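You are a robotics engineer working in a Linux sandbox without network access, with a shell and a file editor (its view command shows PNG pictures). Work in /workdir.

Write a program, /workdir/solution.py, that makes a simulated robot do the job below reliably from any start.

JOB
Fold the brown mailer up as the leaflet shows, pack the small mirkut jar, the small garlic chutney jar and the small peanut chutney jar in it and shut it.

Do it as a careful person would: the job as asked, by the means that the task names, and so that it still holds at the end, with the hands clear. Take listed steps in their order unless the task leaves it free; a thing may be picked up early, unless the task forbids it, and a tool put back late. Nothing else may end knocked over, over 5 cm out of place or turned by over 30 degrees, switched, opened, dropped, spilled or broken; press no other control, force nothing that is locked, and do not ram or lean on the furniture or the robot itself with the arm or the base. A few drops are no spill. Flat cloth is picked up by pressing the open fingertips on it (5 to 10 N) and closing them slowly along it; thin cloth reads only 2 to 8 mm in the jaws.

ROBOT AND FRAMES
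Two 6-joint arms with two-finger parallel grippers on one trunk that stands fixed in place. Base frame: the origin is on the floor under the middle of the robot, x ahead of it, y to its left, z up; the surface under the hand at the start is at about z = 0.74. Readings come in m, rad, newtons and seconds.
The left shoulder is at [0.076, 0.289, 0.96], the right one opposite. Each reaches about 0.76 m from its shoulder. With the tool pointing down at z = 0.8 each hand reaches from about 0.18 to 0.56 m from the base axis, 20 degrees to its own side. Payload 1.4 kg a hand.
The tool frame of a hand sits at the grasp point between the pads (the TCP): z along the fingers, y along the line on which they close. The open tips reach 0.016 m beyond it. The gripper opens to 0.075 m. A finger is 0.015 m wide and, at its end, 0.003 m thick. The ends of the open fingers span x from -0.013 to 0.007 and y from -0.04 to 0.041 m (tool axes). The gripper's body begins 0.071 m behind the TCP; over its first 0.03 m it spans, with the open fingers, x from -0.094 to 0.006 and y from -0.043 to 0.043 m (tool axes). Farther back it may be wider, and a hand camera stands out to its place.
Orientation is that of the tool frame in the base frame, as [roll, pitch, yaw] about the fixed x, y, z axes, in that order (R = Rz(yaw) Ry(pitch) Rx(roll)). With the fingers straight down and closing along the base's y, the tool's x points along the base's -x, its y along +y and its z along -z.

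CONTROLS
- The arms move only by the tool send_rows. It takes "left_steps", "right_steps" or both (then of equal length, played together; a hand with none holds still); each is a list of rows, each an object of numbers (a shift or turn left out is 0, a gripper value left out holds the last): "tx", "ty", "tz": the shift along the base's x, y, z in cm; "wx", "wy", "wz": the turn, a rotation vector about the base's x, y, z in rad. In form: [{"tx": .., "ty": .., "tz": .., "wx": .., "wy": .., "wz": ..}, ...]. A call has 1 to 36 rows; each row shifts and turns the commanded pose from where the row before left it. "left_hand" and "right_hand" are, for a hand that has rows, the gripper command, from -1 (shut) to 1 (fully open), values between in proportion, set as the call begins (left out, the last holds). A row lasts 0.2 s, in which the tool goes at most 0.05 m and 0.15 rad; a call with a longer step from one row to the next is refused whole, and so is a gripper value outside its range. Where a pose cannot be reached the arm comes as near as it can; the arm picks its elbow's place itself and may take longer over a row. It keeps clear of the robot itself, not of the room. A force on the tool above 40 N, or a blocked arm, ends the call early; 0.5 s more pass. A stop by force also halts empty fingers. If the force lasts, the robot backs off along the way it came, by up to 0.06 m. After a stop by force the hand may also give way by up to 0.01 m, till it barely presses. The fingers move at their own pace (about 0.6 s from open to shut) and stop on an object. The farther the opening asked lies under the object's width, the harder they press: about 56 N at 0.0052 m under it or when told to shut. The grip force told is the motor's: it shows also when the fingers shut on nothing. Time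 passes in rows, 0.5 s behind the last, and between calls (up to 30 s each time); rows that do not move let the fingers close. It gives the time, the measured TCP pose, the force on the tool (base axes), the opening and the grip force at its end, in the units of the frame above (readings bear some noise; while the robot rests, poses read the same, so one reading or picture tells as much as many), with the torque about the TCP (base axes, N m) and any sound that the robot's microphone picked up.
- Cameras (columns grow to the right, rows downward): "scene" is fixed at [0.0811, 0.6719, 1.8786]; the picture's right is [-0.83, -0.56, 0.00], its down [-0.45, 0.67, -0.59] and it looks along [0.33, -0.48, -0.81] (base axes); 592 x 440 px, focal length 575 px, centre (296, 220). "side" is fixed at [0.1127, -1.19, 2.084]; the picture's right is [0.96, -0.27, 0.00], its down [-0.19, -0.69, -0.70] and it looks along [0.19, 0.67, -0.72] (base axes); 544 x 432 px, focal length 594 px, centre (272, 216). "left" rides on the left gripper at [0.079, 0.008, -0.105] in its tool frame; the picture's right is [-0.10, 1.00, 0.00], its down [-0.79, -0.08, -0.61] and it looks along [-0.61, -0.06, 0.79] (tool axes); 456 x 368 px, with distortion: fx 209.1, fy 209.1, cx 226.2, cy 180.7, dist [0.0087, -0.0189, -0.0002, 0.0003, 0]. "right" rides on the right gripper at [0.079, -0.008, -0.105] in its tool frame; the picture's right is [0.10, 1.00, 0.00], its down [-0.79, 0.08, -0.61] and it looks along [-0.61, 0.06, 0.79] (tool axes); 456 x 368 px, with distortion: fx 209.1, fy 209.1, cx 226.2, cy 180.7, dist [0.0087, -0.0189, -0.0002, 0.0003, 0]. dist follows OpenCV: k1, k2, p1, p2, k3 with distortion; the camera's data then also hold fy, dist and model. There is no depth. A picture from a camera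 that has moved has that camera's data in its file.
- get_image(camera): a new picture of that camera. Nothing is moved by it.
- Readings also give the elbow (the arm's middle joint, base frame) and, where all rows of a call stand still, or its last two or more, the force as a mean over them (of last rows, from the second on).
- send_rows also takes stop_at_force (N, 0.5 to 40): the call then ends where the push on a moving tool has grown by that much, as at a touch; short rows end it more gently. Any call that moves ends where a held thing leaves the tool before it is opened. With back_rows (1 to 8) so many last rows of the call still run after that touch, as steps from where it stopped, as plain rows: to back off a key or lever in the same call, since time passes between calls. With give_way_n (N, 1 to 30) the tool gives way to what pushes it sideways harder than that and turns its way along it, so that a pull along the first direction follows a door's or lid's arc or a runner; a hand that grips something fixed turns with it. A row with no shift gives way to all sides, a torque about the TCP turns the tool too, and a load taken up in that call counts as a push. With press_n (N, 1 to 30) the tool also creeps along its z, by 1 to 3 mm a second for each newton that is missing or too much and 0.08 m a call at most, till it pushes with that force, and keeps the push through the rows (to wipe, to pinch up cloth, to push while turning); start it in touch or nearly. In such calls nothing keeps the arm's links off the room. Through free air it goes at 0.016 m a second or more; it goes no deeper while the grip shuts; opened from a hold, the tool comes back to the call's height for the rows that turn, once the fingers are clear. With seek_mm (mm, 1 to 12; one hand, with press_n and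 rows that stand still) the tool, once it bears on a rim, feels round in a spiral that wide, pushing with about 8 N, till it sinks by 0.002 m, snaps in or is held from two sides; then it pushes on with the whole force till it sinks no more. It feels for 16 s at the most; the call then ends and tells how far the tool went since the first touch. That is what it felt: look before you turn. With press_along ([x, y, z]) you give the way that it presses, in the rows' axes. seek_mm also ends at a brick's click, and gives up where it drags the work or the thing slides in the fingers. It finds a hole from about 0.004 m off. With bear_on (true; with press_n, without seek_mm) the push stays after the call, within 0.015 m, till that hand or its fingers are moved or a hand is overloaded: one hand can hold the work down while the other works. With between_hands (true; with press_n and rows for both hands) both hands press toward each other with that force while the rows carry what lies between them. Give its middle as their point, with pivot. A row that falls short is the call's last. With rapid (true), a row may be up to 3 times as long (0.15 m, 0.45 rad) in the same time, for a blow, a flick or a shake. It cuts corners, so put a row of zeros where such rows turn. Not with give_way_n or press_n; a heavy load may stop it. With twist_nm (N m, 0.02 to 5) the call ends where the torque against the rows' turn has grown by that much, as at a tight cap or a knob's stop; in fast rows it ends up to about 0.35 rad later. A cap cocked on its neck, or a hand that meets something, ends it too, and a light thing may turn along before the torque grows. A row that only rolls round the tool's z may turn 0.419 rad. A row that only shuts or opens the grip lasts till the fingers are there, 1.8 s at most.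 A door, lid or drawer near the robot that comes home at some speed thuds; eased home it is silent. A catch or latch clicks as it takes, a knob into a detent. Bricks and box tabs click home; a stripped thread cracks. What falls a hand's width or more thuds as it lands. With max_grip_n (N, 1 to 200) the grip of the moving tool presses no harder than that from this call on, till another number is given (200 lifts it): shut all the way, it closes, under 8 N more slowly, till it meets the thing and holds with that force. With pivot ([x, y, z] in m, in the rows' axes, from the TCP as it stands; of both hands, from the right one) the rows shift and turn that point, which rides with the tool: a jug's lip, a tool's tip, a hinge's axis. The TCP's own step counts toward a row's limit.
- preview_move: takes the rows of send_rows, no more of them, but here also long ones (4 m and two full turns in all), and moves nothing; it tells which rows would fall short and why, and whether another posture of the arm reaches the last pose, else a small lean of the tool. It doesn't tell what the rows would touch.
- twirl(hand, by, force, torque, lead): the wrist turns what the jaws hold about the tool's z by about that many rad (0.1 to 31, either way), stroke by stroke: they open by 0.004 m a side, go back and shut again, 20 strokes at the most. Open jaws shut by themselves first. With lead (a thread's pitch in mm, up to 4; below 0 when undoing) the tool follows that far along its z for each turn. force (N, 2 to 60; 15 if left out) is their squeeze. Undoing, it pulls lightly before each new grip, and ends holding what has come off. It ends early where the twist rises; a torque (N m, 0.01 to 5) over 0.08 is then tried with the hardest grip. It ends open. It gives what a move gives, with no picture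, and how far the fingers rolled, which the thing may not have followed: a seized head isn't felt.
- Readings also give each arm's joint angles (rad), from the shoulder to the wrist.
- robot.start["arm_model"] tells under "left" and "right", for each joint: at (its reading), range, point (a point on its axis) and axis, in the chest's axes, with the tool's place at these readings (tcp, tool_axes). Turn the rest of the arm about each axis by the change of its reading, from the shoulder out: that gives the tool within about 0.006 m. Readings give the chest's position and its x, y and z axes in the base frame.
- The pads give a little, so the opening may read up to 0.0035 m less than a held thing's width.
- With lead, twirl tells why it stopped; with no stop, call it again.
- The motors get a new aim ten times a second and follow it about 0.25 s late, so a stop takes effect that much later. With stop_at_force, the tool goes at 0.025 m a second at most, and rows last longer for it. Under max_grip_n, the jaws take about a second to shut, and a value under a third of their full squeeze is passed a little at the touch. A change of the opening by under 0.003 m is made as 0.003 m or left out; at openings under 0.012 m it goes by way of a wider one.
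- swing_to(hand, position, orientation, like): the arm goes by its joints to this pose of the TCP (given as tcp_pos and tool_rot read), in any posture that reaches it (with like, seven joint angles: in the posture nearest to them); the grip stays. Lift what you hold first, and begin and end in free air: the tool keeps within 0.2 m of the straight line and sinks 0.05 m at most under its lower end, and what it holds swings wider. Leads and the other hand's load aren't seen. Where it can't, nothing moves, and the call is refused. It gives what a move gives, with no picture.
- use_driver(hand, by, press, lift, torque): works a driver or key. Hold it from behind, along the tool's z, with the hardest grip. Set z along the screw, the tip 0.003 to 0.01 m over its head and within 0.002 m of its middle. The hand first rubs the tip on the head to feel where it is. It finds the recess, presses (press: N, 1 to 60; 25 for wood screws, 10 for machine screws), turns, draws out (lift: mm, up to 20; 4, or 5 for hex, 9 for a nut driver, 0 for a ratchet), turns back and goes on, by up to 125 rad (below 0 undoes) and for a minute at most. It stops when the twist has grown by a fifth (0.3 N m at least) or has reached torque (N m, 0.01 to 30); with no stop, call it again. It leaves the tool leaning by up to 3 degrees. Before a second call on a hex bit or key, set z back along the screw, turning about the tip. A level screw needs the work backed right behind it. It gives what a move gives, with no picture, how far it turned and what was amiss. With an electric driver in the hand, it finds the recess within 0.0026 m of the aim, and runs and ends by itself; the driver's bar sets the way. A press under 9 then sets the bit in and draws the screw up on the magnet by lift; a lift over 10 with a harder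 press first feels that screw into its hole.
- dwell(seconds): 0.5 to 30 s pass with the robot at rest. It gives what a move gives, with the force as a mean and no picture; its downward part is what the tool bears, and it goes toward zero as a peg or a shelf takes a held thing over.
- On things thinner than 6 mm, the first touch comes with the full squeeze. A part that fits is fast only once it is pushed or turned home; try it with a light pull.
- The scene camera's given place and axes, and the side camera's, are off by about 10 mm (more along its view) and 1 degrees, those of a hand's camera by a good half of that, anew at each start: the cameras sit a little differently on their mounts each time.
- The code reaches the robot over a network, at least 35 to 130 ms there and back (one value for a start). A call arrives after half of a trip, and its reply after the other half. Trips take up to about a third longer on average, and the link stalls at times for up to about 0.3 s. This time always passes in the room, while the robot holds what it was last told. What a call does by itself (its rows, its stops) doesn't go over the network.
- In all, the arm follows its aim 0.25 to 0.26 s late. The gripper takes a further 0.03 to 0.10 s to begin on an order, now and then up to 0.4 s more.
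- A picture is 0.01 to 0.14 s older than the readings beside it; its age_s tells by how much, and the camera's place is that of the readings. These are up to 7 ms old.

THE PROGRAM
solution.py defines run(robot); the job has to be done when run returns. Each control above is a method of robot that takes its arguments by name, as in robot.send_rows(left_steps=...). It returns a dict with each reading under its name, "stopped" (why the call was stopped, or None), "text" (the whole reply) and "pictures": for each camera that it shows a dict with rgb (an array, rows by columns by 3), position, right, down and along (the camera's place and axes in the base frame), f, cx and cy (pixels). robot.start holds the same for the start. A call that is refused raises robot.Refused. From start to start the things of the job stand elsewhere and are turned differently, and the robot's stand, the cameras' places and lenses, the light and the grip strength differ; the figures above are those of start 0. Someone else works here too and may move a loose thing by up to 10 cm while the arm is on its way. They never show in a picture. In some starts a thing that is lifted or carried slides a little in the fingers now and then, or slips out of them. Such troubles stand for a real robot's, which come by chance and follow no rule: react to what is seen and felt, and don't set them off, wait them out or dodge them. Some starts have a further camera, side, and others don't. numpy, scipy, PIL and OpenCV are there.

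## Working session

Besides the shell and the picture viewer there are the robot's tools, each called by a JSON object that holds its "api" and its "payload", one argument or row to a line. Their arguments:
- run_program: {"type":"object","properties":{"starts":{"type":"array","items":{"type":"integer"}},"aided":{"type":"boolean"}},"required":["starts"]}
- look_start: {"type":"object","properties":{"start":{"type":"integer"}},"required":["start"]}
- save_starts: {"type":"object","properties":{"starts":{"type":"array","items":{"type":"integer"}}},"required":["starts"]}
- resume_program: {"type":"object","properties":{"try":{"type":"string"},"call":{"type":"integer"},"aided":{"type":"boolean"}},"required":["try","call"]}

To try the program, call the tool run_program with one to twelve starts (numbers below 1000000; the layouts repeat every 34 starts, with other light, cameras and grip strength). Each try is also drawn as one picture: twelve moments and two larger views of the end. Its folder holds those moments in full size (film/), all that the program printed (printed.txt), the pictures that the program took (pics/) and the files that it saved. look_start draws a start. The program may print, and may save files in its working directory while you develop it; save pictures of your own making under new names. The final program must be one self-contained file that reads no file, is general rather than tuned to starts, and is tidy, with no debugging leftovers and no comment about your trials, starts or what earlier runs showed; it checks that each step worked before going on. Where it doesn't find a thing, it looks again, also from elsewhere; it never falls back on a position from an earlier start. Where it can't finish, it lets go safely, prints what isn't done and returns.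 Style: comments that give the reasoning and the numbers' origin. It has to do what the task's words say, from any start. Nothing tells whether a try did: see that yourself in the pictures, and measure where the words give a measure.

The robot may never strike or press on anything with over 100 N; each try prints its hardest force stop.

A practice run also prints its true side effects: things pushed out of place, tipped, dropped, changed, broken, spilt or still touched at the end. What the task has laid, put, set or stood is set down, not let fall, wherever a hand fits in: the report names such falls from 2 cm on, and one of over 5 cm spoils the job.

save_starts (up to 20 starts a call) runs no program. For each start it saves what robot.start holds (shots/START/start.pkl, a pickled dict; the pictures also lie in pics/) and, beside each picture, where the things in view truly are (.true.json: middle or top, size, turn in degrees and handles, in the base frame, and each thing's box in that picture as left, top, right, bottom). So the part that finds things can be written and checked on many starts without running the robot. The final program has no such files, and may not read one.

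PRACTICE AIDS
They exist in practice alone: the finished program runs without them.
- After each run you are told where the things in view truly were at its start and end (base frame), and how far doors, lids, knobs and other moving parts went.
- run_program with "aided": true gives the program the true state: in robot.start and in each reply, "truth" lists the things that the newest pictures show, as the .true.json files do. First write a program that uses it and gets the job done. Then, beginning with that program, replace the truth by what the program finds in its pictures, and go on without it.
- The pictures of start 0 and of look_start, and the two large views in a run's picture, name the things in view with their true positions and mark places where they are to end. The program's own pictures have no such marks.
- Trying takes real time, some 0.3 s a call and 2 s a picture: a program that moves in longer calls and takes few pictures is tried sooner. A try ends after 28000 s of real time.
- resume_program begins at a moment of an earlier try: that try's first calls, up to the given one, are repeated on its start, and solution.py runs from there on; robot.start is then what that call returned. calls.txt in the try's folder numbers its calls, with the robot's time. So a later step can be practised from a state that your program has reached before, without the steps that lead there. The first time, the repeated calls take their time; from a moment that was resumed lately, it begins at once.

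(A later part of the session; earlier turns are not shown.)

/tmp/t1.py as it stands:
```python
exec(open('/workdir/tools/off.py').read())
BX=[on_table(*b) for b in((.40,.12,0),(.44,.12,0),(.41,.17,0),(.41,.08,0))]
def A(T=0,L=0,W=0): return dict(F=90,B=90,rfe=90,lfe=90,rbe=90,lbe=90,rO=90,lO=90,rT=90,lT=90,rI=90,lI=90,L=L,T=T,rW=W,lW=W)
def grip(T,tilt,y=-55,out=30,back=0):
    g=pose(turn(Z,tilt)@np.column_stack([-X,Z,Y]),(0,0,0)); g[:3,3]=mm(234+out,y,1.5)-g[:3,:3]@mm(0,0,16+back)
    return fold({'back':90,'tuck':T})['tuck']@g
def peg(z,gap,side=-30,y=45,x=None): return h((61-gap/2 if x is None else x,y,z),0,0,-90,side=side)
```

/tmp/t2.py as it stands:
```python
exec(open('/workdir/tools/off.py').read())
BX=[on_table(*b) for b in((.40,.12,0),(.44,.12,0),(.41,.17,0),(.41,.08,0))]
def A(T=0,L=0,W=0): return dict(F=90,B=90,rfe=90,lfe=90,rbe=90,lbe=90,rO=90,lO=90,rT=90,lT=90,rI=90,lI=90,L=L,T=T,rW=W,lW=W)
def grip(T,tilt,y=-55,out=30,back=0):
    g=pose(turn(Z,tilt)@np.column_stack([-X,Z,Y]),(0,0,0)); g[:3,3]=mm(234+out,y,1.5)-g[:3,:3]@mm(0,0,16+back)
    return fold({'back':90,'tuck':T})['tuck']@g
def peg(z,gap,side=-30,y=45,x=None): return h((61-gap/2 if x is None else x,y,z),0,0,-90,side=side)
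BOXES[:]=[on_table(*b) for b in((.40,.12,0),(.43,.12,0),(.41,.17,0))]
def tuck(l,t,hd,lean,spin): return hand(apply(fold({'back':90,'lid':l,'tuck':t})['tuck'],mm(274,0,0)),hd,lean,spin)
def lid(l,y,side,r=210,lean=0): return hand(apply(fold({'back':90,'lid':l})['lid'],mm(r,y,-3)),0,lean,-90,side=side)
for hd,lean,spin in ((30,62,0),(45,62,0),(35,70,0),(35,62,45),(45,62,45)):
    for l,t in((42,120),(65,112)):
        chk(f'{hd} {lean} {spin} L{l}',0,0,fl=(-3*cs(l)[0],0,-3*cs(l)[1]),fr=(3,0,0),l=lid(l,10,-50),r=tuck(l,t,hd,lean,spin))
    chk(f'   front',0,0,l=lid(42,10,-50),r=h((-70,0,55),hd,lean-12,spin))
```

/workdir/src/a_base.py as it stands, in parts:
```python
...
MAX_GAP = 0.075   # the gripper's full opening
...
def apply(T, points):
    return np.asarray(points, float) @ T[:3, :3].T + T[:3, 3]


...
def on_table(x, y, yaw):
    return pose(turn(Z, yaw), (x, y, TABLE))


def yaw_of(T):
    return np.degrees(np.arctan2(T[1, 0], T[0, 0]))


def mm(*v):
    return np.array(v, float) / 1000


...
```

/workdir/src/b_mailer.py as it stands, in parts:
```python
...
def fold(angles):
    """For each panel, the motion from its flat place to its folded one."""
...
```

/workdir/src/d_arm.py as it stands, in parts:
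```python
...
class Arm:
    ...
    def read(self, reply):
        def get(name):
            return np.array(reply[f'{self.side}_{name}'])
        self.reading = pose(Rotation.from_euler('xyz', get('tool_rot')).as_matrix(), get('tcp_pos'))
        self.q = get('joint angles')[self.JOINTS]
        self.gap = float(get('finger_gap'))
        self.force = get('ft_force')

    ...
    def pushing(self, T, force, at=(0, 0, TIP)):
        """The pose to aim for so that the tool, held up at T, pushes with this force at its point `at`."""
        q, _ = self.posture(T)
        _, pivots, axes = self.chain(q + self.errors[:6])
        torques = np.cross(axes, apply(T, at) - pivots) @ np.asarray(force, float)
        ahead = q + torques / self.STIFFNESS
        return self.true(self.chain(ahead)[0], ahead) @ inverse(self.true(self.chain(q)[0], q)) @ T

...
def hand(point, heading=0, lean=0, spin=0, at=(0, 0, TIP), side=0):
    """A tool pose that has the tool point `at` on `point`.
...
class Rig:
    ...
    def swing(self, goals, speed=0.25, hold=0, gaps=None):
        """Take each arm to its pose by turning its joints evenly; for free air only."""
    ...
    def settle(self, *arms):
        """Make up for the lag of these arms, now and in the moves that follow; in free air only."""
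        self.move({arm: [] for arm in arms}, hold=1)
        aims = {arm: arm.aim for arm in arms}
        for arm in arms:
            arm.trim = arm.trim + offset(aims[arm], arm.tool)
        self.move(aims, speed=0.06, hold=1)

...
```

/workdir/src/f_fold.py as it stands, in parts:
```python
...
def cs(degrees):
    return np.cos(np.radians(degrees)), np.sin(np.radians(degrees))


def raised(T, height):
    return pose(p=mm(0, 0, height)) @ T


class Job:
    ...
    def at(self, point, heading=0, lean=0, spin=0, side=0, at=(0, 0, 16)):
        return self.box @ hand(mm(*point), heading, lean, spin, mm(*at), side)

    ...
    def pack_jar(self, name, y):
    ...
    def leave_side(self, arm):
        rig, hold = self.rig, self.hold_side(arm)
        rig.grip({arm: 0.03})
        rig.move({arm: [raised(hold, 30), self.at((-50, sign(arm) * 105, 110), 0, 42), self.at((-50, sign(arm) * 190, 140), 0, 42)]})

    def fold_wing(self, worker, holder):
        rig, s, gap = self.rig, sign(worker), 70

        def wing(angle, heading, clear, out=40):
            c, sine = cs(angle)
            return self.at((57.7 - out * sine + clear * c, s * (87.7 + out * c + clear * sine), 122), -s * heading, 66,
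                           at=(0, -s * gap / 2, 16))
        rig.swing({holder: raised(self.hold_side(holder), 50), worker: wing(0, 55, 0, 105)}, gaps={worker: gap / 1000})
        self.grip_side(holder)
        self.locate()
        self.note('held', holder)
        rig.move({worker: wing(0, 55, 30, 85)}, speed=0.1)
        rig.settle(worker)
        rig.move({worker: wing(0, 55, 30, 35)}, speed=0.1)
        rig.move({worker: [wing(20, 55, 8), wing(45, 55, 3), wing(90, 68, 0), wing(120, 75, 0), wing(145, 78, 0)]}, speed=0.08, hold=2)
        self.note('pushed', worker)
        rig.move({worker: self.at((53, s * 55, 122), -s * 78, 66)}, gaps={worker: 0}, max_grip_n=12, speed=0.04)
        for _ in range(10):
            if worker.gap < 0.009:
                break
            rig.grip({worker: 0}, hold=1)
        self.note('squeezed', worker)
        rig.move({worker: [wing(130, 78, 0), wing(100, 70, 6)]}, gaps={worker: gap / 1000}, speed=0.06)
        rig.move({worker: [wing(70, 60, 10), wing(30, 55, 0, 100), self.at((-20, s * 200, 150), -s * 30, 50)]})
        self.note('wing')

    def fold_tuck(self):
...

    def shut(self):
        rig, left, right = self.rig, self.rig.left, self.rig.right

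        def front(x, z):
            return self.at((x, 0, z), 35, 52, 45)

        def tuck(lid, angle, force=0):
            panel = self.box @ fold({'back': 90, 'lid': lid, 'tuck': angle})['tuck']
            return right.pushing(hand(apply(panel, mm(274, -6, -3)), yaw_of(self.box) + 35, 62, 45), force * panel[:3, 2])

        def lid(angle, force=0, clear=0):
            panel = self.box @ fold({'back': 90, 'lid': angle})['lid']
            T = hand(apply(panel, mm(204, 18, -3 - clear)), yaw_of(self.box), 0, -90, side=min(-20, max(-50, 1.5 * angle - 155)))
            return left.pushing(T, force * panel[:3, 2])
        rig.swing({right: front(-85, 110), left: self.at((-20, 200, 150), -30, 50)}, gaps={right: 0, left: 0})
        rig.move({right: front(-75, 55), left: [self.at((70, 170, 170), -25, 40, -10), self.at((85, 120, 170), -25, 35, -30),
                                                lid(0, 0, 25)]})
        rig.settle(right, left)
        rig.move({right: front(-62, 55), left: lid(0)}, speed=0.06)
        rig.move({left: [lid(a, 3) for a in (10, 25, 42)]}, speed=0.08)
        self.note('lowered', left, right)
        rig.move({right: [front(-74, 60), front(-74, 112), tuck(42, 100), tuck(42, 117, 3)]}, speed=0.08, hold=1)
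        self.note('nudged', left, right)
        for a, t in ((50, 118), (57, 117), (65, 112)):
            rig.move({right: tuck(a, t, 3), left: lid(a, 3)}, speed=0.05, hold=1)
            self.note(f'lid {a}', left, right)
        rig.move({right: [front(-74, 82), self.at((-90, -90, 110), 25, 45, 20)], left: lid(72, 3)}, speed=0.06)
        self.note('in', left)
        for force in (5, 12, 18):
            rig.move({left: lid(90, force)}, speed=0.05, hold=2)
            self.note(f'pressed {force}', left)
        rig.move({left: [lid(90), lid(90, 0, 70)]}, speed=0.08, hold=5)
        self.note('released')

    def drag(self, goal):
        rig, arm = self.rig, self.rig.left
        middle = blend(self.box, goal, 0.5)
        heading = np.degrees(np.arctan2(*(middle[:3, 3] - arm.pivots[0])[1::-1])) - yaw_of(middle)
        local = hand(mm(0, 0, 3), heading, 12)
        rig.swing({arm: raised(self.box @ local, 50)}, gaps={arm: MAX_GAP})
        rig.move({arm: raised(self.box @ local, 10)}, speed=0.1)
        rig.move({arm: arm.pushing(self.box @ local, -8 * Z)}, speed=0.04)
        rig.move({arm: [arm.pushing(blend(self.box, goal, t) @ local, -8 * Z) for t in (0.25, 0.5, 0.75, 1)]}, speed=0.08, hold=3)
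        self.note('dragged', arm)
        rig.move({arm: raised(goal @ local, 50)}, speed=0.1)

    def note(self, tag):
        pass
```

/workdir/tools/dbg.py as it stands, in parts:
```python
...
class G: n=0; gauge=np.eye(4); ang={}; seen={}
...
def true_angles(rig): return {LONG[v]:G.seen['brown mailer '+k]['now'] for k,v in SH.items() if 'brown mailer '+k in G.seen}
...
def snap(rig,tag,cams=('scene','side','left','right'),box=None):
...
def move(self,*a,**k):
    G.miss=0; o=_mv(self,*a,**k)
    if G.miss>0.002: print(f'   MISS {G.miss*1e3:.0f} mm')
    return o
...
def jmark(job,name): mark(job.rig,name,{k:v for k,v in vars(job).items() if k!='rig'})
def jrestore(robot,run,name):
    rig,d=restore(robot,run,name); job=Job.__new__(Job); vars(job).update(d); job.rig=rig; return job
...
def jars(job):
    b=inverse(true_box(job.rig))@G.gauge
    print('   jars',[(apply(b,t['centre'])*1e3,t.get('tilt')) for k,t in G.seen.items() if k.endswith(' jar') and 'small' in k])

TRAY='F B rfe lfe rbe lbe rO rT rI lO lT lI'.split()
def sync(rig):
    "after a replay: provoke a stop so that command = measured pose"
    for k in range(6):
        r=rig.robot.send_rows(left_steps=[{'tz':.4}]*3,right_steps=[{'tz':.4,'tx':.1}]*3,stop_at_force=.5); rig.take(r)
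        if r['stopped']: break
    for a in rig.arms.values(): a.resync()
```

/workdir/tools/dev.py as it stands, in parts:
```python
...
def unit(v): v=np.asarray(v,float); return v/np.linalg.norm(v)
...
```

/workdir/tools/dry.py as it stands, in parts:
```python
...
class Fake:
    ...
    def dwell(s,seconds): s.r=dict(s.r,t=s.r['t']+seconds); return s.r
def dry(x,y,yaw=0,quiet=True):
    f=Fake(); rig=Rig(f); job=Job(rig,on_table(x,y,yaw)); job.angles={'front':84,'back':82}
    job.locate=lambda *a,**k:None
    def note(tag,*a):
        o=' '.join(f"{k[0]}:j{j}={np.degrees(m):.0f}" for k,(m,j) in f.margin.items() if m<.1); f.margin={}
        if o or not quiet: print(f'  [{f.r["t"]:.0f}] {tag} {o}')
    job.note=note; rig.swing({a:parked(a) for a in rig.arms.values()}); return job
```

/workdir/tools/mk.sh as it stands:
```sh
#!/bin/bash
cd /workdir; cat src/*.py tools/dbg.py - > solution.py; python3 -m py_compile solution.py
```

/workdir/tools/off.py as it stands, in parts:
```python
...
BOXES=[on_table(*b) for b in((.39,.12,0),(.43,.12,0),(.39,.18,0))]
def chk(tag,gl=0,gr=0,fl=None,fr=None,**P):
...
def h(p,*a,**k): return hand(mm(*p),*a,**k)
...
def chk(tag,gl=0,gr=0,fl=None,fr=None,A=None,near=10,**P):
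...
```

{"api": "resume_program", "payload": {
  "try": "061_start0",
  "call": 192,
  "aided": true
}}

```text
start 0: the program ran to its end; ended at 550 s after 74 calls; force stops 0; side effects: none; picture: runs/062_start0/film.png
truly, at the start (base frame, m): brown mailer middle [0.384, 0.118, 0.741], turned -84.0 degrees; small mirkut jar middle [0.551, -0.104, 0.766], turned -152.0 degrees; brown mailer inside top [0.388, 0.118, 0.743], turned -84.0 degrees; small garlic chutney jar middle [0.563, -0.185, 0.766], turned -152.0 degrees; small peanut chutney jar middle [0.575, -0.266, 0.766], turned -152.0 degrees; brown mailer front wall middle [0.295, 0.108, 0.741], turned to 0.0 degrees (shut 90.0, open 0.0); brown mailer right front ear middle [0.309, -0.011, 0.741], turned to -0.0 degrees (shut 90.0, open 0.0); brown mailer right outer wall middle [0.398, -0.014, 0.741], turned to -0.0 degrees (shut 90.0, open 0.0); brown mailer left front ear middle [0.283, 0.228, 0.741], turned to -0.0 degrees (shut 90.0, open 0.0); brown mailer right wall top middle [0.402, -0.05, 0.741], turned to 0.0 degrees (shut 90.0, open 0.0); brown mailer back wall middle [0.474, 0.127, 0.741], turned to -0.0 degrees (shut 90.0, open 0.0); brown mailer left outer wall middle [0.37, 0.249, 0.741], turned to -0.0 degrees (shut 90.0, open 0.0); brown mailer right back ear middle [0.485, 0.008, 0.741], turned to 0.0 degrees (shut 90.0, open 0.0); rice tin middle [0.365, -0.585, 0.762], turned -90.0 degrees; brown mailer right inner wall middle [0.406, -0.086, 0.741], turned to 0.0 degrees (shut 90.0, open 0.0); brown mailer left wall top middle [0.366, 0.286, 0.741], turned to 0.0 degrees (shut 90.0, open 0.0)
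truly, at the end (base frame, m): brown mailer middle [0.368, 0.127, 0.741], turned -74.0 degrees; small mirkut jar middle [0.36, 0.178, 0.765], turned -74.0 degrees; brown mailer inside top [0.372, 0.128, 0.743], turned -74.0 degrees; small garlic chutney jar middle [0.375, 0.121, 0.765], turned -63.0 degrees; small peanut chutney jar middle [0.386, 0.068, 0.765], turned -51.0 degrees; brown mailer lid middle [0.406, 0.138, 0.861], turned to 15.2 degrees (shut 90.0, open 0.0); brown mailer tuck flap middle [0.367, 0.127, 0.899], turned to 103.9 degrees (shut 90.0, open 0.0); brown mailer right lid wing middle [0.406, 0.052, 0.854], turned to 99.0 degrees (shut 90.0, open 0.0); brown mailer right wall top middle [0.394, 0.036, 0.809], turned to 80.0 degrees (shut 90.0, open 0.0); brown mailer left lid wing middle [0.361, 0.211, 0.854], turned to 100.6 degrees (shut 90.0, open 0.0); brown mailer right front ear middle [0.364, 0.027, 0.773], turned to 89.5 degrees (shut 90.0, open 0.0); brown mailer right inner wall middle [0.393, 0.039, 0.777], turned to 99.3 degrees (shut 90.0, open 0.0); brown mailer right outer wall middle [0.395, 0.033, 0.775], turned to 89.7 degrees (shut 90.0, open 0.0); brown mailer front wall middle [0.314, 0.112, 0.775], turned to 90.4 degrees (shut 90.0, open 0.0); brown mailer back wall middle [0.422, 0.142, 0.775], turned to 91.1 degrees (shut 90.0, open 0.0); brown mailer left wall top middle [0.342, 0.219, 0.808], turned to 91.4 degrees (shut 90.0, open 0.0)
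truly, parts that move: brown mailer front wall turns from 90 (shut) to 0 (open) degrees: 0 at the start, 0 to 90.4 on the way, 90.4 at the end; brown mailer right front ear turns from 90 (shut) to 0 (open) degrees: -0 at the start, -0 to 89.5 on the way, 89.5 at the end; brown mailer right outer wall turns from 90 (shut) to 0 (open) degrees: -0 at the start, -0 to 90.4 on the way, 89.7 at the end; brown mailer left front ear turns from 90 (shut) to 0 (open) degrees: -0 at the start, -0 to 90 on the way, 89.5 at the end; brown mailer right wall top turns from 90 (shut) to 0 (open) degrees: 0 at the start, 0 to 81.4 on the way, 80 at the end; brown mailer back wall turns from 90 (shut) to 0 (open) degrees: -0 at the start, -0 to 91.2 on the way, 91.1 at the end; brown mailer left outer wall turns from 90 (shut) to 0 (open) degrees: -0 at the start, -0 to 90.4 on the way, 89.6 at the end; brown mailer right back ear turns from 90 (shut) to 0 (open) degrees: 0 at the start, 0 to 0 on the way, 0 at the end
=90 rW=172 T~104
    r tip[ 57.1 -61.9 111. ] lag[-3.9  6.7 10.6][ 1.4 -1.   1.3] F[ 1.9 -0.9  0.4] g8.7
[482] wing: (440,140,0) y-1 t0 F=90 rW=99 T~104
[495] held: (440,142,0) y-1 t0 F=90 rW=99 T=101
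    r tip[-21.4 -95.7  53.7] lag[-0.5 -1.4 -1.7][0.3 0.  0.3] F[-0.2 -1.6  1.3] g9.0
[503] pushed: (442,138,0) y-2 t0 F=90 L=-2 rW=99 lW=127 T~101
    l tip[ 65.  70. 116.] lag[ 4.  -7.5  5.4][-2.  -1.2 -0.8] F[-3.3  0.1  0.5] g69.9
[513] squeezed: (441,138,0) y-1 t0 F=90 rW=99 lW=172 T~100
    l tip[ 56.9  63.5 114.9] lag[-3.7 -8.3  6.8][-1.6  0.9 -0.6] F[ 1.7  2.3 -1.1] g9.3
[517] wing: (441,137,0) y-1 t0 F=90 rW=99 lW=101 T=95
== wings call 247
[532] lowered: (437,140,0) y2 t0 F=90 L=35 rW=99 lW=101 T=95
    l tip[ 11.3  18.9 128.8] lag[-21.2   1.3  -7.8][1.3 5.6 0.3] F[7.1 1.4 1.7] g0.0
    r tip[-60.6   0.2  54.5] lag[-1.5 -0.1  0.5][-0.4  0.1 -0.3] F[-1.6 -1.6  0.3] g0.0
[535] nudged: (412,136,0) y9 t0 F=90 L=15 rW=99 lW=101 T=110
    l tip[  7.8  18.8 128.6] lag[-17.9   1.4  -7.6][1.3 4.7 0.3] F[4.5 0.7 2.9] g0.0
    r tip[-34.8 -10.2 109.2] lag[ 7.9 -4.9  4.2][-0.  -1.  -2.3] F[-2.9 -1.8  0.1] g0.0
[536] lid 50: (412,136,0) y9 t0 F=90 L=18 rW=99 lW=101 T=115
    l tip[  5.4  18.6 127.5] lag[-22.    2.3 -14.7][ 1.5  5.6 -0. ] F[ 1.8 -0.3  5.3] g0.0
    r tip[-33.8  -9.7 101.4] lag[ 3.8 -4.1  2.7][ 0.4 -1.3 -1.8] F[-1.2 -1.1  1.2] g0.0
[537] lid 57: (412,136,0) y9 t0 F=90 L=20 rW=99 lW=101 T=115
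    l tip[  2.6  18.1 126.7] lag[-23.8   3.3 -21.7][ 2.   6.4 -0. ] F[3.  1.1 7.9] g0.0
    r tip[-34.9 -10.   93.4] lag[ 2.1 -2.8  1.7][ 0.2 -0.6 -1.2] F[-1.6 -0.7  0.4] g0.0
[538] lid 65: (408,136,0) y9 t0 F=90 L=26 rW=99 lW=101 T=114
    l tip[ -1.   16.9 114.4] lag[-24.1   5.  -18.9][ 2.2  5.9 -0.3] F[1.2 1.3 5.1] g0.0
    r tip[-41.  -12.3  77.2] lag[3.2 0.1 5.2][ 1.  -1.  -1.4] F[-1.3  0.   0.7] g0.0
[541] in: (385,133,0) y15 t0 F~90 L=18 rW=99 lW=101 T=104
    l tip[-12.3  19.3  93.8] lag[-15.7   3.3  -7.1][1.1 3.8 0.4] F[1.4 1.1 1.5] g0.0
[543] pressed 5: (378,130,0) y16 t0 F~90 L=23 rW=99 lW=101 T=104
    l tip[-11.2  19.3  70.8] lag[-18.4   3.6 -10.2][1.2 3.9 0.2] F[-0.1  1.5  2.6] g0.0
[545] pressed 12: (373,129,0) y16 t0 F~90 L=23 rW=99 lW=101 T=104
    l tip[-14.8  21.6  62.9] lag[-24.5   8.4 -18.9][2.2 5.1 0.1] F[0.5 0.4 6. ] g0.0
[546] pressed 18: (373,129,0) y16 t0 F~90 L=23 rW=99 lW=101 T=104
    l tip[-14.8  22.4  62.5] lag[-33.2  13.8 -32.2][ 3.7  7.1 -0.3] F[ 1.2  0.6 13.6] g0.0
[550] released: (368,127,0) y16 t0 F=90 L=15 rW=99 lW=101 T=104
```

```bash
cd /workdir; python3 - <<'E'
s=open('src/f_fold.py').read()
old=s[s.index("    def shut(self):"):s.index("    def drag(self, goal):")]
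new='''    def shut(self):
        rig, left, right = self.rig, self.rig.left, self.rig.right

        def front(x, z=35):
            return self.at((x, -5, z), 45, 55, 45)

        def lid(angle, lean, gap, force=0, clear=0, side=-42):
            panel, pad = self.box @ fold({'back': 90, 'lid': angle})['lid'], mm(0, gap / 2, 16)
            T = hand(apply(panel, mm(199, 12, -clear)), yaw_of(self.box), lean, -90, pad, side)
            return left.pushing(T, force * unit(panel[:3, 2] - 0.3 * Z), pad)
        rig.swing({right: front(-90, 70), left: self.at((-20, 200, 150), -30, 50)}, gaps={right: 0, left: MAX_GAP})
        rig.move({right: front(-75), left: [self.at((20, 170, 190), -10, 15, -70, -35), raised(lid(0, 5, 75, 0, 6), 55)]})
        rig.settle(right, left)
        rig.move({right: front(-62), left: lid(0, 3, 75, 0, 6)}, speed=0.06)
        self.note('ready', left, right)
        rig.move({left: [lid(0, 3, 75, 3)] + [lid(a, p, 75, 4.5) for a, p in ((12, 3), (28, 5), (42, 10))]}, speed=0.08, hold=1)
        self.note('lowered', left, right)
        rig.move({left: lid(43, 12, 38, 4.5)}, gaps={left: 0.038}, max_grip_n=8, speed=0.025, hold=3)
        self.note('pinched', left)
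        for a in (50, 57, 66):
            rig.move({left: lid(a, a - 31, 38, 4.5)}, speed=0.05, hold=1)
            self.note(f'lid {a}', left)
        rig.move({left: lid(70, 25, 60, 4.5), right: self.at((-90, -90, 70), 35, 50, 30)}, gaps={left: 0.06}, speed=0.08)
        self.note('in', left)
        for force in (5, 12, 18):
            rig.move({left: lid(90, 8, 60, force, side=-25)}, speed=0.05, hold=2)
            self.note(f'pressed {force}', left)
        rig.move({left: [lid(90, 8, 60, side=-25), lid(90, 8, 60, 0, 80, -25)]}, speed=0.08, hold=5)
        self.note('released')

'''
s=s.replace(old,new); open('src/f_fold.py','w').write(s)
E
python3 - <<'E'
exec(open('/workdir/tools/dry.py').read())
for b in ((.40,.12),(.44,.137),(.41,.17)):
    print(b); job=dry(*b); L,R=job.rig.left,job.rig.right; job.rig.swing({R:job.at((-50,-190,140),0,42),L:job.at((-20,200,150),-30,50)}); job.shut()
E
tools/mk.sh <<'E'
def run(robot):
    job=jrestore(robot,'062','wings'); rig=job.rig; L,R=rig.left,rig.right
    G.hide=TRAY[1:]
    job.locate(); job.shut(); snap(rig,'end')
E
```

```text
(0.4, 0.12)
   CLOSE hands 0 mm at row 9/10 l[ -6. -37.  16.] r[-64.  -1. -36.]
   CLOSE hands 6 mm at row 3/8 l[-48. -35. -30.] r[-94. -44. -68.]
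   CLOSE hands 1 mm at row 3/4 l[-74. -37. -44.] r[-94. -44. -86.]
   CLOSE hands 1 mm at row 3/4 l[-78. -39. -52.] r[-94. -22. -88.]
   CLOSE hands 1 mm at row 3/4 l[-56. -41. -54.] r[-90.  16. -60.]
   CLOSE hands 2 mm at row 2/7 l[-86. -42. -56.] r[-94.  22. -68.]
(0.44, 0.137)
   CLOSE hands 1 mm at row 9/10 l[-52. -51. -26.] r[-94. -28. -86.]
   CLOSE hands 6 mm at row 3/8 l[-46. -35. -28.] r[-90. -44. -68.]
   CLOSE hands 1 mm at row 3/4 l[-54. -37. -36.] r[-90. -34. -68.]
   CLOSE hands 1 mm at row 3/4 l[-36. -31. -18.] r[-68. -10. -42.]
   CLOSE hands 1 mm at row 3/4 l[-26. -27.  -2.] r[-44.   9. -18.]
   CLOSE hands 1 mm at row 2/7 l[-78. -44. -48.] r[-86.  23. -60.]
(0.41, 0.17)
   CLOSE hands 1 mm at row 9/10 l[ -2. -39.  16.] r[-64.  -2. -36.]
   CLOSE hands 7 mm at row 3/8 l[-46. -35. -28.] r[-90. -44. -68.]
   CLOSE hands 1 mm at row 3/4 l[-66. -37. -42.] r[-94. -44. -80.]
   CLOSE hands 1 mm at row 3/4 l[-74. -41. -52.] r[-94. -22. -88.]
   CLOSE hands 1 mm at row 3/4 l[-88. -44. -68.] r[-94.   6. -98.]
   CLOSE hands 1 mm at row 2/7 l[-86. -36. -56.] r[-94.  12. -70.]
```

```bash
cd /workdir; cat /tmp/t1.py - > /tmp/t2.py <<'E'
BOXES[:]=[on_table(*b) for b in((.40,.12,0),(.44,.137,0),(.41,.17,0))]
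def lid(l,lean,gap,side=-42,y=12): return hand(apply(fold({'back':90,'lid':l})['lid'],mm(199,y,0)),0,lean,-90,mm(0,gap/2,16),side)
for hd,lean,spin,y,z in ((45,62,90,-5,28),(60,62,90,-5,28),(75,62,90,-5,28),(75,62,45,-5,28),(60,62,-45,-5,28),(60,55,-90,-5,28)):
    for l,p,g in((42,10,75),(66,27,38)):
        f=4.5*unit([-cs(l)[0],0,-cs(l)[1]-.3])
        chk(f'{hd} {lean} {spin} L{l}',g/1e3,0,fl=f,l=lid(l,p,g),r=h((-62,y,z),hd,lean,spin))
E
python3 /tmp/t2.py
```

```text
45 62 90 L42: l:j3=44 r:j4=31 DECK-1 d35/55 | l:j6=43 r:j4=36 d34/55 | l:j6=37 r:j6=40 DECK6 d34/55 |  low [133, 28]
45 62 90 L66: l:j3=25 r:j4=31 DECK-1 d24/43 | l:j3=34 r:j4=36 d22/43 | l:j3=27 r:j6=40 DECK6 d24/44 |  low [98, 28]
60 62 90 L42: l:j3=44 r:j4=25 DECK12 d47/60 | l:j6=43 r:j6=27 d45/60 | l:j6=37 r:j6=30 DECK20 d45/60 |  low [133, 28]
60 62 90 L66: l:j3=25 r:j4=25 DECK12 d29/50 | l:j3=34 r:j6=27 d28/50 | l:j3=27 r:j6=30 DECK20 d28/50 |  low [98, 28]
75 62 90 L42: l:j3=44 r:j6=18 d56/63 | l:j6=43 r:j6=16 d55/63 | l:j6=37 r:j6=20 d55/63 |  low [133, 28]
75 62 90 L66: l:j3=25 r:j6=18 d34/49 | l:j3=34 r:j6=16 d32/49 | l:j3=27 r:j6=20 d32/49 |  low [98, 28]
75 62 45 L42: l:j3=44 r:j4=35 d29/32 | l:j6=43 r:j4=42 d27/32 | l:j6=37 r:j4=42 d27/32 |  low [133, 6]
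75 62 45 L66: l:j3=25 r:j4=35 d24/21 | l:j3=34 r:j4=42 d22/21 | l:j3=27 r:j4=42 d20/21 |  low [98, 6]
60 62 -45 L42: l:j3=44 r:j4=34 d54/50 | l:j6=43 r:j4=41 d53/50 | l:j6=37 r:j4=41 d53/50 |  low [133, 6]
60 62 -45 L66: l:j3=25 r:j4=34 d37/33 | l:j3=34 r:j4=41 d35/33 | l:j3=27 r:j4=41 d34/33 |  low [98, 6]
60 55 -90 L42: l:j3=44 r:j6=35 d53/51 | l:j6=43 r:j6=37 d52/51 | l:j6=37 r:j6=33 d51/51 |  low [133, 38]
60 55 -90 L66: l:j3=25 r:j6=35 d33/45 | l:j3=34 r:j6=37 d31/45 | l:j3=27 r:j6=33 d30/45 |  low [98, 38]
```

```bash
cd /workdir; python3 - <<'E'
s=open('src/f_fold.py').read()
s=s.replace("""        def front(x, z=35):
            return self.at((x, -5, z), 45, 55, 45)""","""        def front(x, z=30, y=0):
            return self.at((x, y, z), 65, 62, 82, at=(6, 0, 16))""")
s=s.replace("right: front(-90, 70), left","right: front(-80, 70, -100), left").replace("rig.move({right: front(-75), left: [self","rig.move({right: [front(-75, 40, -40), front(-70)], left: [self").replace("right: front(-62), left","right: front(-59), left").replace("right: self.at((-90, -90, 70), 35, 50, 30)}","right: front(-75, 40, -100)}")
open('src/f_fold.py','w').write(s)
E
python3 - <<'E'
exec(open('/workdir/tools/dry.py').read())
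for b in ((.41,.12),(.44,.137),(.41,.17)):
    print(b); job=dry(*b); L,R=job.rig.left,job.rig.right; job.rig.swing({R:job.at((-50,-190,140),0,42),L:job.at((-20,200,150),-30,50)}); job.shut()
E
tools/mk.sh <<'E'
def run(robot):
    job=jrestore(robot,'062','wings'); rig=job.rig; L,R=rig.left,rig.right
    G.hide=TRAY[1:]
    job.locate(); job.shut(); snap(rig,'end')
E
```

```text
(0.41, 0.12)
(0.44, 0.137)
(0.41, 0.17)
```

{"api": "resume_program", "payload": {
  "try": "062_start0",
  "call": 247,
  "aided": true
}}

```text
start 0: the program ran to its end; ended at 554 s after 20 calls; force stops 0; side effects: gift box lid is still touched; picture: runs/063_start0/film.png
truly, at the start (base frame, m): brown mailer middle [0.384, 0.118, 0.741], turned -84.0 degrees; small mirkut jar middle [0.551, -0.104, 0.766], turned -152.0 degrees; brown mailer inside top [0.388, 0.118, 0.743], turned -84.0 degrees; small garlic chutney jar middle [0.563, -0.185, 0.766], turned -152.0 degrees; small peanut chutney jar middle [0.575, -0.266, 0.766], turned -152.0 degrees; brown mailer front wall middle [0.295, 0.108, 0.741], turned to 0.0 degrees (shut 90.0, open 0.0); brown mailer right front ear middle [0.309, -0.011, 0.741], turned to -0.0 degrees (shut 90.0, open 0.0); brown mailer right outer wall middle [0.398, -0.014, 0.741], turned to -0.0 degrees (shut 90.0, open 0.0); brown mailer left front ear middle [0.283, 0.228, 0.741], turned to -0.0 degrees (shut 90.0, open 0.0); brown mailer right wall top middle [0.402, -0.05, 0.741], turned to 0.0 degrees (shut 90.0, open 0.0); brown mailer back wall middle [0.474, 0.127, 0.741], turned to -0.0 degrees (shut 90.0, open 0.0); brown mailer left outer wall middle [0.37, 0.249, 0.741], turned to -0.0 degrees (shut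 90.0, open 0.0); brown mailer right back ear middle [0.485, 0.008, 0.741], turned to 0.0 degrees (shut 90.0, open 0.0); rice tin middle [0.365, -0.585, 0.762], turned -90.0 degrees; brown mailer right inner wall middle [0.406, -0.086, 0.741], turned to 0.0 degrees (shut 90.0, open 0.0); brown mailer left wall top middle [0.366, 0.286, 0.741], turned to 0.0 degrees (shut 90.0, open 0.0)
truly, at the end (base frame, m): brown mailer middle [0.415, 0.135, 0.741], turned -83.0 degrees; small mirkut jar middle [0.407, 0.184, 0.765], turned -79.0 degrees; brown mailer inside top [0.419, 0.136, 0.743], turned -83.0 degrees; small garlic chutney jar middle [0.415, 0.126, 0.765], turned -70.0 degrees; small peanut chutney jar middle [0.42, 0.074, 0.765], turned -62.0 degrees; brown mailer tuck flap middle [0.393, 0.133, 0.881], turned to 104.0 degrees (shut 90.0, open 0.0); brown mailer lid middle [0.442, 0.139, 0.856], turned to 29.7 degrees (shut 90.0, open 0.0); brown mailer right outer wall middle [0.426, 0.038, 0.775], turned to 89.7 degrees (shut 90.0, open 0.0); brown mailer right wall top middle [0.426, 0.041, 0.809], turned to 79.9 degrees (shut 90.0, open 0.0); brown mailer left lid wing middle [0.411, 0.218, 0.843], turned to 100.8 degrees (shut 90.0, open 0.0); brown mailer front wall middle [0.359, 0.129, 0.775], turned to 90.1 degrees (shut 90.0, open 0.0); brown mailer right lid wing middle [0.431, 0.054, 0.843], turned to 99.1 degrees (shut 90.0, open 0.0); brown mailer left wall top middle [0.404, 0.23, 0.808], turned to 91.4 degrees (shut 90.0, open 0.0); brown mailer left inner wall middle [0.404, 0.226, 0.775], turned to 88.0 degrees (shut 90.0, open 0.0); brown mailer left outer wall middle [0.403, 0.233, 0.775], turned to 89.6 degrees (shut 90.0, open 0.0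); brown mailer back wall middle [0.47, 0.142, 0.775], turned to 91.1 degrees (shut 90.0, open 0.0)
truly, parts that move: brown mailer front wall turns from 90 (shut) to 0 (open) degrees: 0 at the start, 0 to 90.1 on the way, 90.1 at the end; brown mailer right front ear turns from 90 (shut) to 0 (open) degrees: -0 at the start, -0 to 90 on the way, 89.5 at the end; brown mailer right outer wall turns from 90 (shut) to 0 (open) degrees: -0 at the start, -0 to 90.4 on the way, 89.7 at the end; brown mailer left front ear turns from 90 (shut) to 0 (open) degrees: -0 at the start, -0 to 90 on the way, 89.5 at the end; brown mailer right wall top turns from 90 (shut) to 0 (open) degrees: 0 at the start, 0 to 81.3 on the way, 79.9 at the end; brown mailer back wall turns from 90 (shut) to 0 (open) degrees: -0 at the start, -0 to 91.1 on the way, 91.1 at the end; brown mailer left outer wall turns from 90 (shut) to 0 (open) degrees: -0 at the start, -0 to 90.4 on the way, 89.6 at the end; brown mailer right back ear turns from 90 (shut) to 0 (open) degrees: 0 at the start, 0 to 90 on the way, 89.5 at the end
[532] ready: (441,137,0) y-1 t0 F=90 rW=99 lW=101 T=95
    l tip[ 28.5   9.9 144.5] lag[-2.   2.1 -2.4][0.1 0.4 0.3] F[-5.6  0.5 -1.3] g75.0
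    r tip[-64.    4.2  32.5] lag[-0.2 -1.4 -1.7][-0.2 -0.3  0.5] F[-1.1 -1.2  0.2] g0.0
[535] lowered: (437,140,1) y1 t0 F=90 L=37 rW=99 lW=101 T=95
    l tip[-28.1  14.6 116. ] lag[-33.3   3.  -16.3][1.4 8.7 0.8] F[8.3 1.3 1.6] g75.0
    r tip[-67.    6.3  31.4] lag[ 2.6 -3.3 -0.6][-0.4 -0.8 -0.5] F[-0.9 -2.   2.7] g0.0
[537] pinched: (435,140,0) y1 t0 F=90 L=30 rW=99 lW=101 T=115
    l tip[-14.2  14.  117.5] lag[-28.2   3.3 -17.2][1.  7.5 0.6] F[-0.2  0.2  3.2] g62.1
[538] lid 50: (435,140,0) y1 t0 F=90 L=37 rW=99 lW=101 T=115
    l tip[-18.8  13.9 110.4] lag[-30.1   3.8 -21.7][1.4 7.3 0.6] F[1.8 1.9 5.8] g62.1
[539] lid 57: (435,140,0) y1 t0 F=90 L=44 rW=99 lW=101 T=115
    l tip[-23.5  13.8 101.8] lag[-30.    4.4 -25.1][1.3 7.3 0.8] F[0.6 2.  6.5] g62.1
   CLOSE hands 2 mm at row 3/4 l[-14. -35.   8.] r[-26.  -8.  -2.]
[540] lid 66: (436,140,0) y1 t0 F=90 L=53 rW=99 lW=101 T=115
    l tip[-28.   13.2  89.6] lag[-28.7   5.4 -28.1][1.1 7.9 0.9] F[-1.6  1.5  6.2] g62.1
[542] in: (436,139,0) y2 t0 F=90 L=49 rW=99 lW=101 T=115
    l tip[-25.7  12.5  94.5] lag[-42.6   7.1 -34.7][ 1.  12.1  1. ] F[1.5 3.8 5.8] g62.4
[544] pressed 5: (442,133,0) y3 t0 F=90 L=46 rW=99 lW=101 T=115
    l tip[-12.3   6.8  94.8] lag[-51.   12.9 -42.6][ 2.3 13.   1.6] F[-3.8  2.4 11.8] g67.2
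[546] pressed 12: (442,133,0) y3 t0 F=90 L=50 rW~99 lW=101 T=115
    l tip[-13.3   8.1  87.8] lag[-74.5  23.  -53.1][ 4.6 17.8  2.6] F[-0.3  1.2 15.4] g70.2
[548] pressed 18: (442,133,0) y3 t0 F=90 L=53 rW~99 lW=101 T=115
    l tip[-15.6   9.3  79.1] lag[-94.1  32.  -56.9][ 6.3 21.6  3.3] F[ 1.2  0.9 19. ] g74.4
   extra {'stopped in row 10 (left hand)': 'the held thing left the tool; the commanded pose is now the measured one'}
   STOP stopped in row 10 (left hand): the held thing left the tool; the commanded pose is now the measured one
[554] released: (415,135,0) y7 t0 F=90 L=30 rW=99 lW=101 T=104
```

```bash
cd /workdir; python3 - <<'E'
s=open('src/f_fold.py').read()
old=s[s.index("        rig.move({left: [lid(0, 3, 75, 3)]"):s.index("        self.note('in', left)\n        for force in (5, 12, 18)")]
new='''        rig.move({left: [lid(0, 3, 75, 3), lid(12, 3, 75, 5.5), lid(25, 3, 75, 6)]}, speed=0.08)
        rig.move({left: lid(44, 0, 52, 6)}, gaps={left: 0.052}, speed=0.06, hold=1)
        self.note('lowered', left, right)
        rig.move({left: lid(45, 0, 36, 6)}, gaps={left: 0.028}, max_grip_n=8, speed=0.025, hold=4)
        self.note('pinched', left)
        gap = 1000 * left.gap
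        for a in (52, 60, 69):
            rig.move({left: lid(a, a - 45, gap, 6)}, speed=0.05, hold=1)
            self.note(f'lid {a}', left)
        rig.move({left: lid(72, 15, 55, 6), right: front(-75, 40, -100)}, gaps={left: 0.055}, speed=0.08)
'''
s=s.replace(old,new).replace("mm(199, 12, -clear)","mm(209, 12, -clear)").replace("lid(90, 8, 60, force, side=-25)","lid(90, 5, 55, force, side=-25)").replace("[lid(90, 8, 60, side=-25), lid(90, 8, 60, 0, 80, -25)]","[lid(90, 5, 55, side=-25), lid(90, 5, 55, 0, 80, -25)]").replace("(5, 12, 18):\n            rig.move({left: lid","(7, 13, 20):\n            rig.move({left: lid")
open('src/f_fold.py','w').write(s)
E
python3 - <<'E'
exec(open('/workdir/tools/dry.py').read())
for b in ((.41,.12),(.44,.137),(.41,.17)):
    print(b); job=dry(*b); job.rig.robot.held=.035; L,R=job.rig.left,job.rig.right; job.rig.swing({R:job.at((-50,-190,140),0,42),L:job.at((-20,200,150),-30,50)}); job.shut()
E
tools/mk.sh <<'E'
def run(robot):
    job=jrestore(robot,'062','wings'); rig=job.rig; L,R=rig.left,rig.right
    G.hide=TRAY[1:]
    job.locate(); job.shut(); snap(rig,'end')
E
```

```text
(0.41, 0.12)
(0.44, 0.137)
   CLOSE hands 8 mm at row 4/5 l[-20. -19.   4.] r[-44. -30. -18.]
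(0.41, 0.17)
   CLOSE hands 7 mm at row 4/5 l[-20. -20.   4.] r[-44. -30. -18.]
```

{"api": "resume_program", "payload": {
  "try": "062_start0",
  "call": 247,
  "aided": true
}}

```text
start 0: the program ran to its end; ended at 555 s after 21 calls; force stops 0; side effects: gift box lid is still touched; gift box right side is still touched; picture: runs/064_start0/film.png
truly, at the start (base frame, m): brown mailer middle [0.384, 0.118, 0.741], turned -84.0 degrees; small mirkut jar middle [0.551, -0.104, 0.766], turned -152.0 degrees; brown mailer inside top [0.388, 0.118, 0.743], turned -84.0 degrees; small garlic chutney jar middle [0.563, -0.185, 0.766], turned -152.0 degrees; small peanut chutney jar middle [0.575, -0.266, 0.766], turned -152.0 degrees; brown mailer front wall middle [0.295, 0.108, 0.741], turned to 0.0 degrees (shut 90.0, open 0.0); brown mailer right front ear middle [0.309, -0.011, 0.741], turned to -0.0 degrees (shut 90.0, open 0.0); brown mailer right outer wall middle [0.398, -0.014, 0.741], turned to -0.0 degrees (shut 90.0, open 0.0); brown mailer left front ear middle [0.283, 0.228, 0.741], turned to -0.0 degrees (shut 90.0, open 0.0); brown mailer right wall top middle [0.402, -0.05, 0.741], turned to 0.0 degrees (shut 90.0, open 0.0); brown mailer back wall middle [0.474, 0.127, 0.741], turned to -0.0 degrees (shut 90.0, open 0.0); brown mailer left outer wall middle [0.37, 0.249, 0.741], turned to -0.0 degrees (shut 90.0, open 0.0); brown mailer right back ear middle [0.485, 0.008, 0.741], turned to 0.0 degrees (shut 90.0, open 0.0); rice tin middle [0.365, -0.585, 0.762], turned -90.0 degrees; brown mailer right inner wall middle [0.406, -0.086, 0.741], turned to 0.0 degrees (shut 90.0, open 0.0); brown mailer left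 wall top middle [0.366, 0.286, 0.741], turned to 0.0 degrees (shut 90.0, open 0.0)
truly, at the end (base frame, m): brown mailer middle [0.414, 0.144, 0.741], turned -87.0 degrees; small mirkut jar middle [0.406, 0.193, 0.765], turned -81.0 degrees; brown mailer inside top [0.417, 0.145, 0.743], turned -87.0 degrees; small garlic chutney jar middle [0.413, 0.135, 0.765], turned -73.0 degrees; brown mailer tuck flap middle [0.384, 0.143, 0.873], turned to 103.9 degrees (shut 90.0, open 0.0); brown mailer right outer wall middle [0.42, 0.046, 0.775], turned to 89.7 degrees (shut 90.0, open 0.0); brown mailer right inner wall middle [0.419, 0.053, 0.777], turned to 99.4 degrees (shut 90.0, open 0.0); brown mailer lid middle [0.436, 0.146, 0.853], turned to 35.4 degrees (shut 90.0, open 0.0); brown mailer right wall top middle [0.419, 0.049, 0.809], turned to 79.9 degrees (shut 90.0, open 0.0); brown mailer right lid wing middle [0.421, 0.057, 0.838], turned to 88.7 degrees (shut 90.0, open 0.0); brown mailer left lid wing middle [0.411, 0.227, 0.838], turned to 100.8 degrees (shut 90.0, open 0.0); brown mailer front wall middle [0.357, 0.141, 0.775], turned to 89.8 degrees (shut 90.0, open 0.0); brown mailer left wall top middle [0.408, 0.239, 0.808], turned to 91.4 degrees (shut 90.0, open 0.0); brown mailer left inner wall middle [0.408, 0.236, 0.775], turned to 88.0 degrees (shut 90.0, open 0.0); brown mailer left outer wall middle [0.408, 0.243, 0.775], turned to 89.6 degrees (shut 90.0, open 0.0); jar tray middle [0.563, -0.185, 0.747], turned -82.0 degrees
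truly, parts that move: brown mailer front wall turns from 90 (shut) to 0 (open) degrees: 0 at the start, 0 to 89.8 on the way, 89.8 at the end; brown mailer right front ear turns from 90 (shut) to 0 (open) degrees: -0 at the start, -0 to 89.5 on the way, 89.5 at the end; brown mailer right outer wall turns from 90 (shut) to 0 (open) degrees: -0 at the start, -0 to 89.7 on the way, 89.7 at the end; brown mailer left front ear turns from 90 (shut) to 0 (open) degrees: -0 at the start, -0 to -0 on the way, -0 at the end; brown mailer right wall top turns from 90 (shut) to 0 (open) degrees: 0 at the start, 0 to 80.1 on the way, 79.9 at the end; brown mailer back wall turns from 90 (shut) to 0 (open) degrees: -0 at the start, -0 to 91.1 on the way, 91.1 at the end; brown mailer left outer wall turns from 90 (shut) to 0 (open) degrees: -0 at the start, -0 to 89.6 on the way, 89.6 at the end; brown mailer right back ear turns from 90 (shut) to 0 (open) degrees: 0 at the start, 0 to 0 on the way, 0 at the end
[532] ready: (441,137,0) y-1 t0 F=90 rW=99 lW=101 T=95
    l tip[ 27.9   9.2 155. ] lag[-1.3  2.8 -3. ][0.  0.2 0.2] F[-8.4  0.6 -1. ] g75.0
    r tip[-64.    3.4  29.8] lag[-0.2 -0.6  0.9][-0.1 -0.4  0.4] F[-1.4 -1.5  2.5] g0.0
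[536] lowered: (438,140,0) y1 t0 F=90 L=53 rW=99 lW=101 T=95
    l tip[-39.9  14.9 120.9] lag[-23.1   5.   -9.7][1.5 5.7 0.6] F[-1.2 -0.1  1.4] g53.7
    r tip[-66.4   5.   29.4] lag[ 1.9 -2.1  1.3][-0.4 -0.8 -0.4] F[-0.2 -1.1  1.3] g0.0
[537] pinched: (437,140,0) y1 t0 F=90 L=56 rW=99 lW=101 T=99
    l tip[-34.7  13.3 120.1] lag[-19.8   6.4 -10.2][1.7 4.7 0.5] F[9.6 1.2 3. ] g29.7
[539] lid 52: (437,140,0) y1 t0 F=90 L=56 rW=99 lW=101 T=104
    l tip[-34.8  13.8 117.3] lag[-24.4   6.4 -20.1][2.6 5.4 0.4] F[2.5 1.7 5.4] g29.4
[540] lid 60: (437,140,0) y1 t0 F=90 L=56 rW=99 lW=101 T=115
    l tip[-33.4  13.1 113.2] lag[-32.9   7.8 -31. ][2.9 8.1 0.4] F[ 0.7  3.1 10. ] g29.4
[542] lid 69: (441,137,0) y1 t0 F=90 L=56 rW=98 lW=101 T=115
    l tip[-31.3   9.3 110.3] lag[-40.1  12.  -45. ][ 4.5 10.   0.7] F[-2.1  4.  15.7] g30.3
[544] in: (441,137,0) y1 t0 F=90 L=56 rW=97 lW=101 T=104
    l tip[-34.4   8.6 100.2] lag[-48.1  13.6 -35.4][ 3.3 12.4  1.6] F[0.5 0.3 6.9] g55.5
[546] pressed 7: (441,137,0) y1 t0 F=90 L=56 rW=96 lW=101 T=115
    l tip[-21.7   4.4  94.4] lag[-53.   17.7 -44.2][ 4.2 12.6  1.3] F[-0.8  2.1 12.9] g55.2
[548] pressed 13: (441,137,0) y1 t0 F=90 L=57 rW=88 lW=101 T=115
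    l tip[-21.8   5.4  92.4] lag[-71.2  26.  -55.7][ 6.  16.3  1.7] F[-3.   1.4 19.1] g55.5
[549] pressed 20: (441,137,0) y1 t0 F=90 L=57 rW=88 lW=101 T=115
    l tip[-25.2   7.7  86.2] lag[-89.8  34.8 -63.2][ 8.  20.   2.4] F[-0.8  0.9 22.6] g55.5
   extra {'stopped in row 10 (left hand)': 'the held thing left the tool; the commanded pose is now the measured one'}
   STOP stopped in row 10 (left hand): the held thing left the tool; the commanded pose is now the measured one
[555] released: (414,144,0) y3 t0 F=90 L=35 rW=89 lW=101 T=104
```

```bash
cd /workdir; python3 - <<'E'
s=open('src/f_fold.py').read()
s=s.replace("[lid(0, 3, 75, 3), lid(12, 3, 75, 5.5), lid(25, 3, 75, 6)]","[lid(0, 3, 75, 3), lid(12, 3, 75, 4.5), lid(25, 3, 75, 4.5)]").replace("lid(44, 0, 52, 6)","lid(40, 0, 52, 4.5)").replace("lid(45, 0, 36, 6)","lid(41, 0, 36, 4.5)").replace("lid(a, a - 45, gap, 6)","lid(a, a - 45, gap, 5)")
s=s.replace("if worker.gap < 0.009:","if worker.gap < 0.0105:")
open('src/f_fold.py','w').write(s)
E
tools/mk.sh <<'E'
def run(robot):
    job=jrestore(robot,'061','box'); rig=job.rig; L,R=rig.left,rig.right
    G.hide=TRAY[1:]; sync(rig)
    job.locate(); job.pack_jar('mirkut',0); jars(job); jmark(job,'packed')
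    rig.swing({L:job.at((-20,150,150),0,30)})
    job.locate(); job.fold_tuck(); jmark(job,'tuck')
    job.locate(); job.fold_wing(R,L); job.locate(); job.leave_side(L)
    job.locate(); job.fold_wing(L,R); job.locate(); job.leave_side(R); snap(rig,'wings'); jmark(job,'wings')
    if min(true_angles(rig)[k] for k in('left wing','right wing'))<85: return
    job.locate(); job.shut(); snap(rig,'end'); rig.dwell(20); job.note('later')
E
```

```text
(no output)
```

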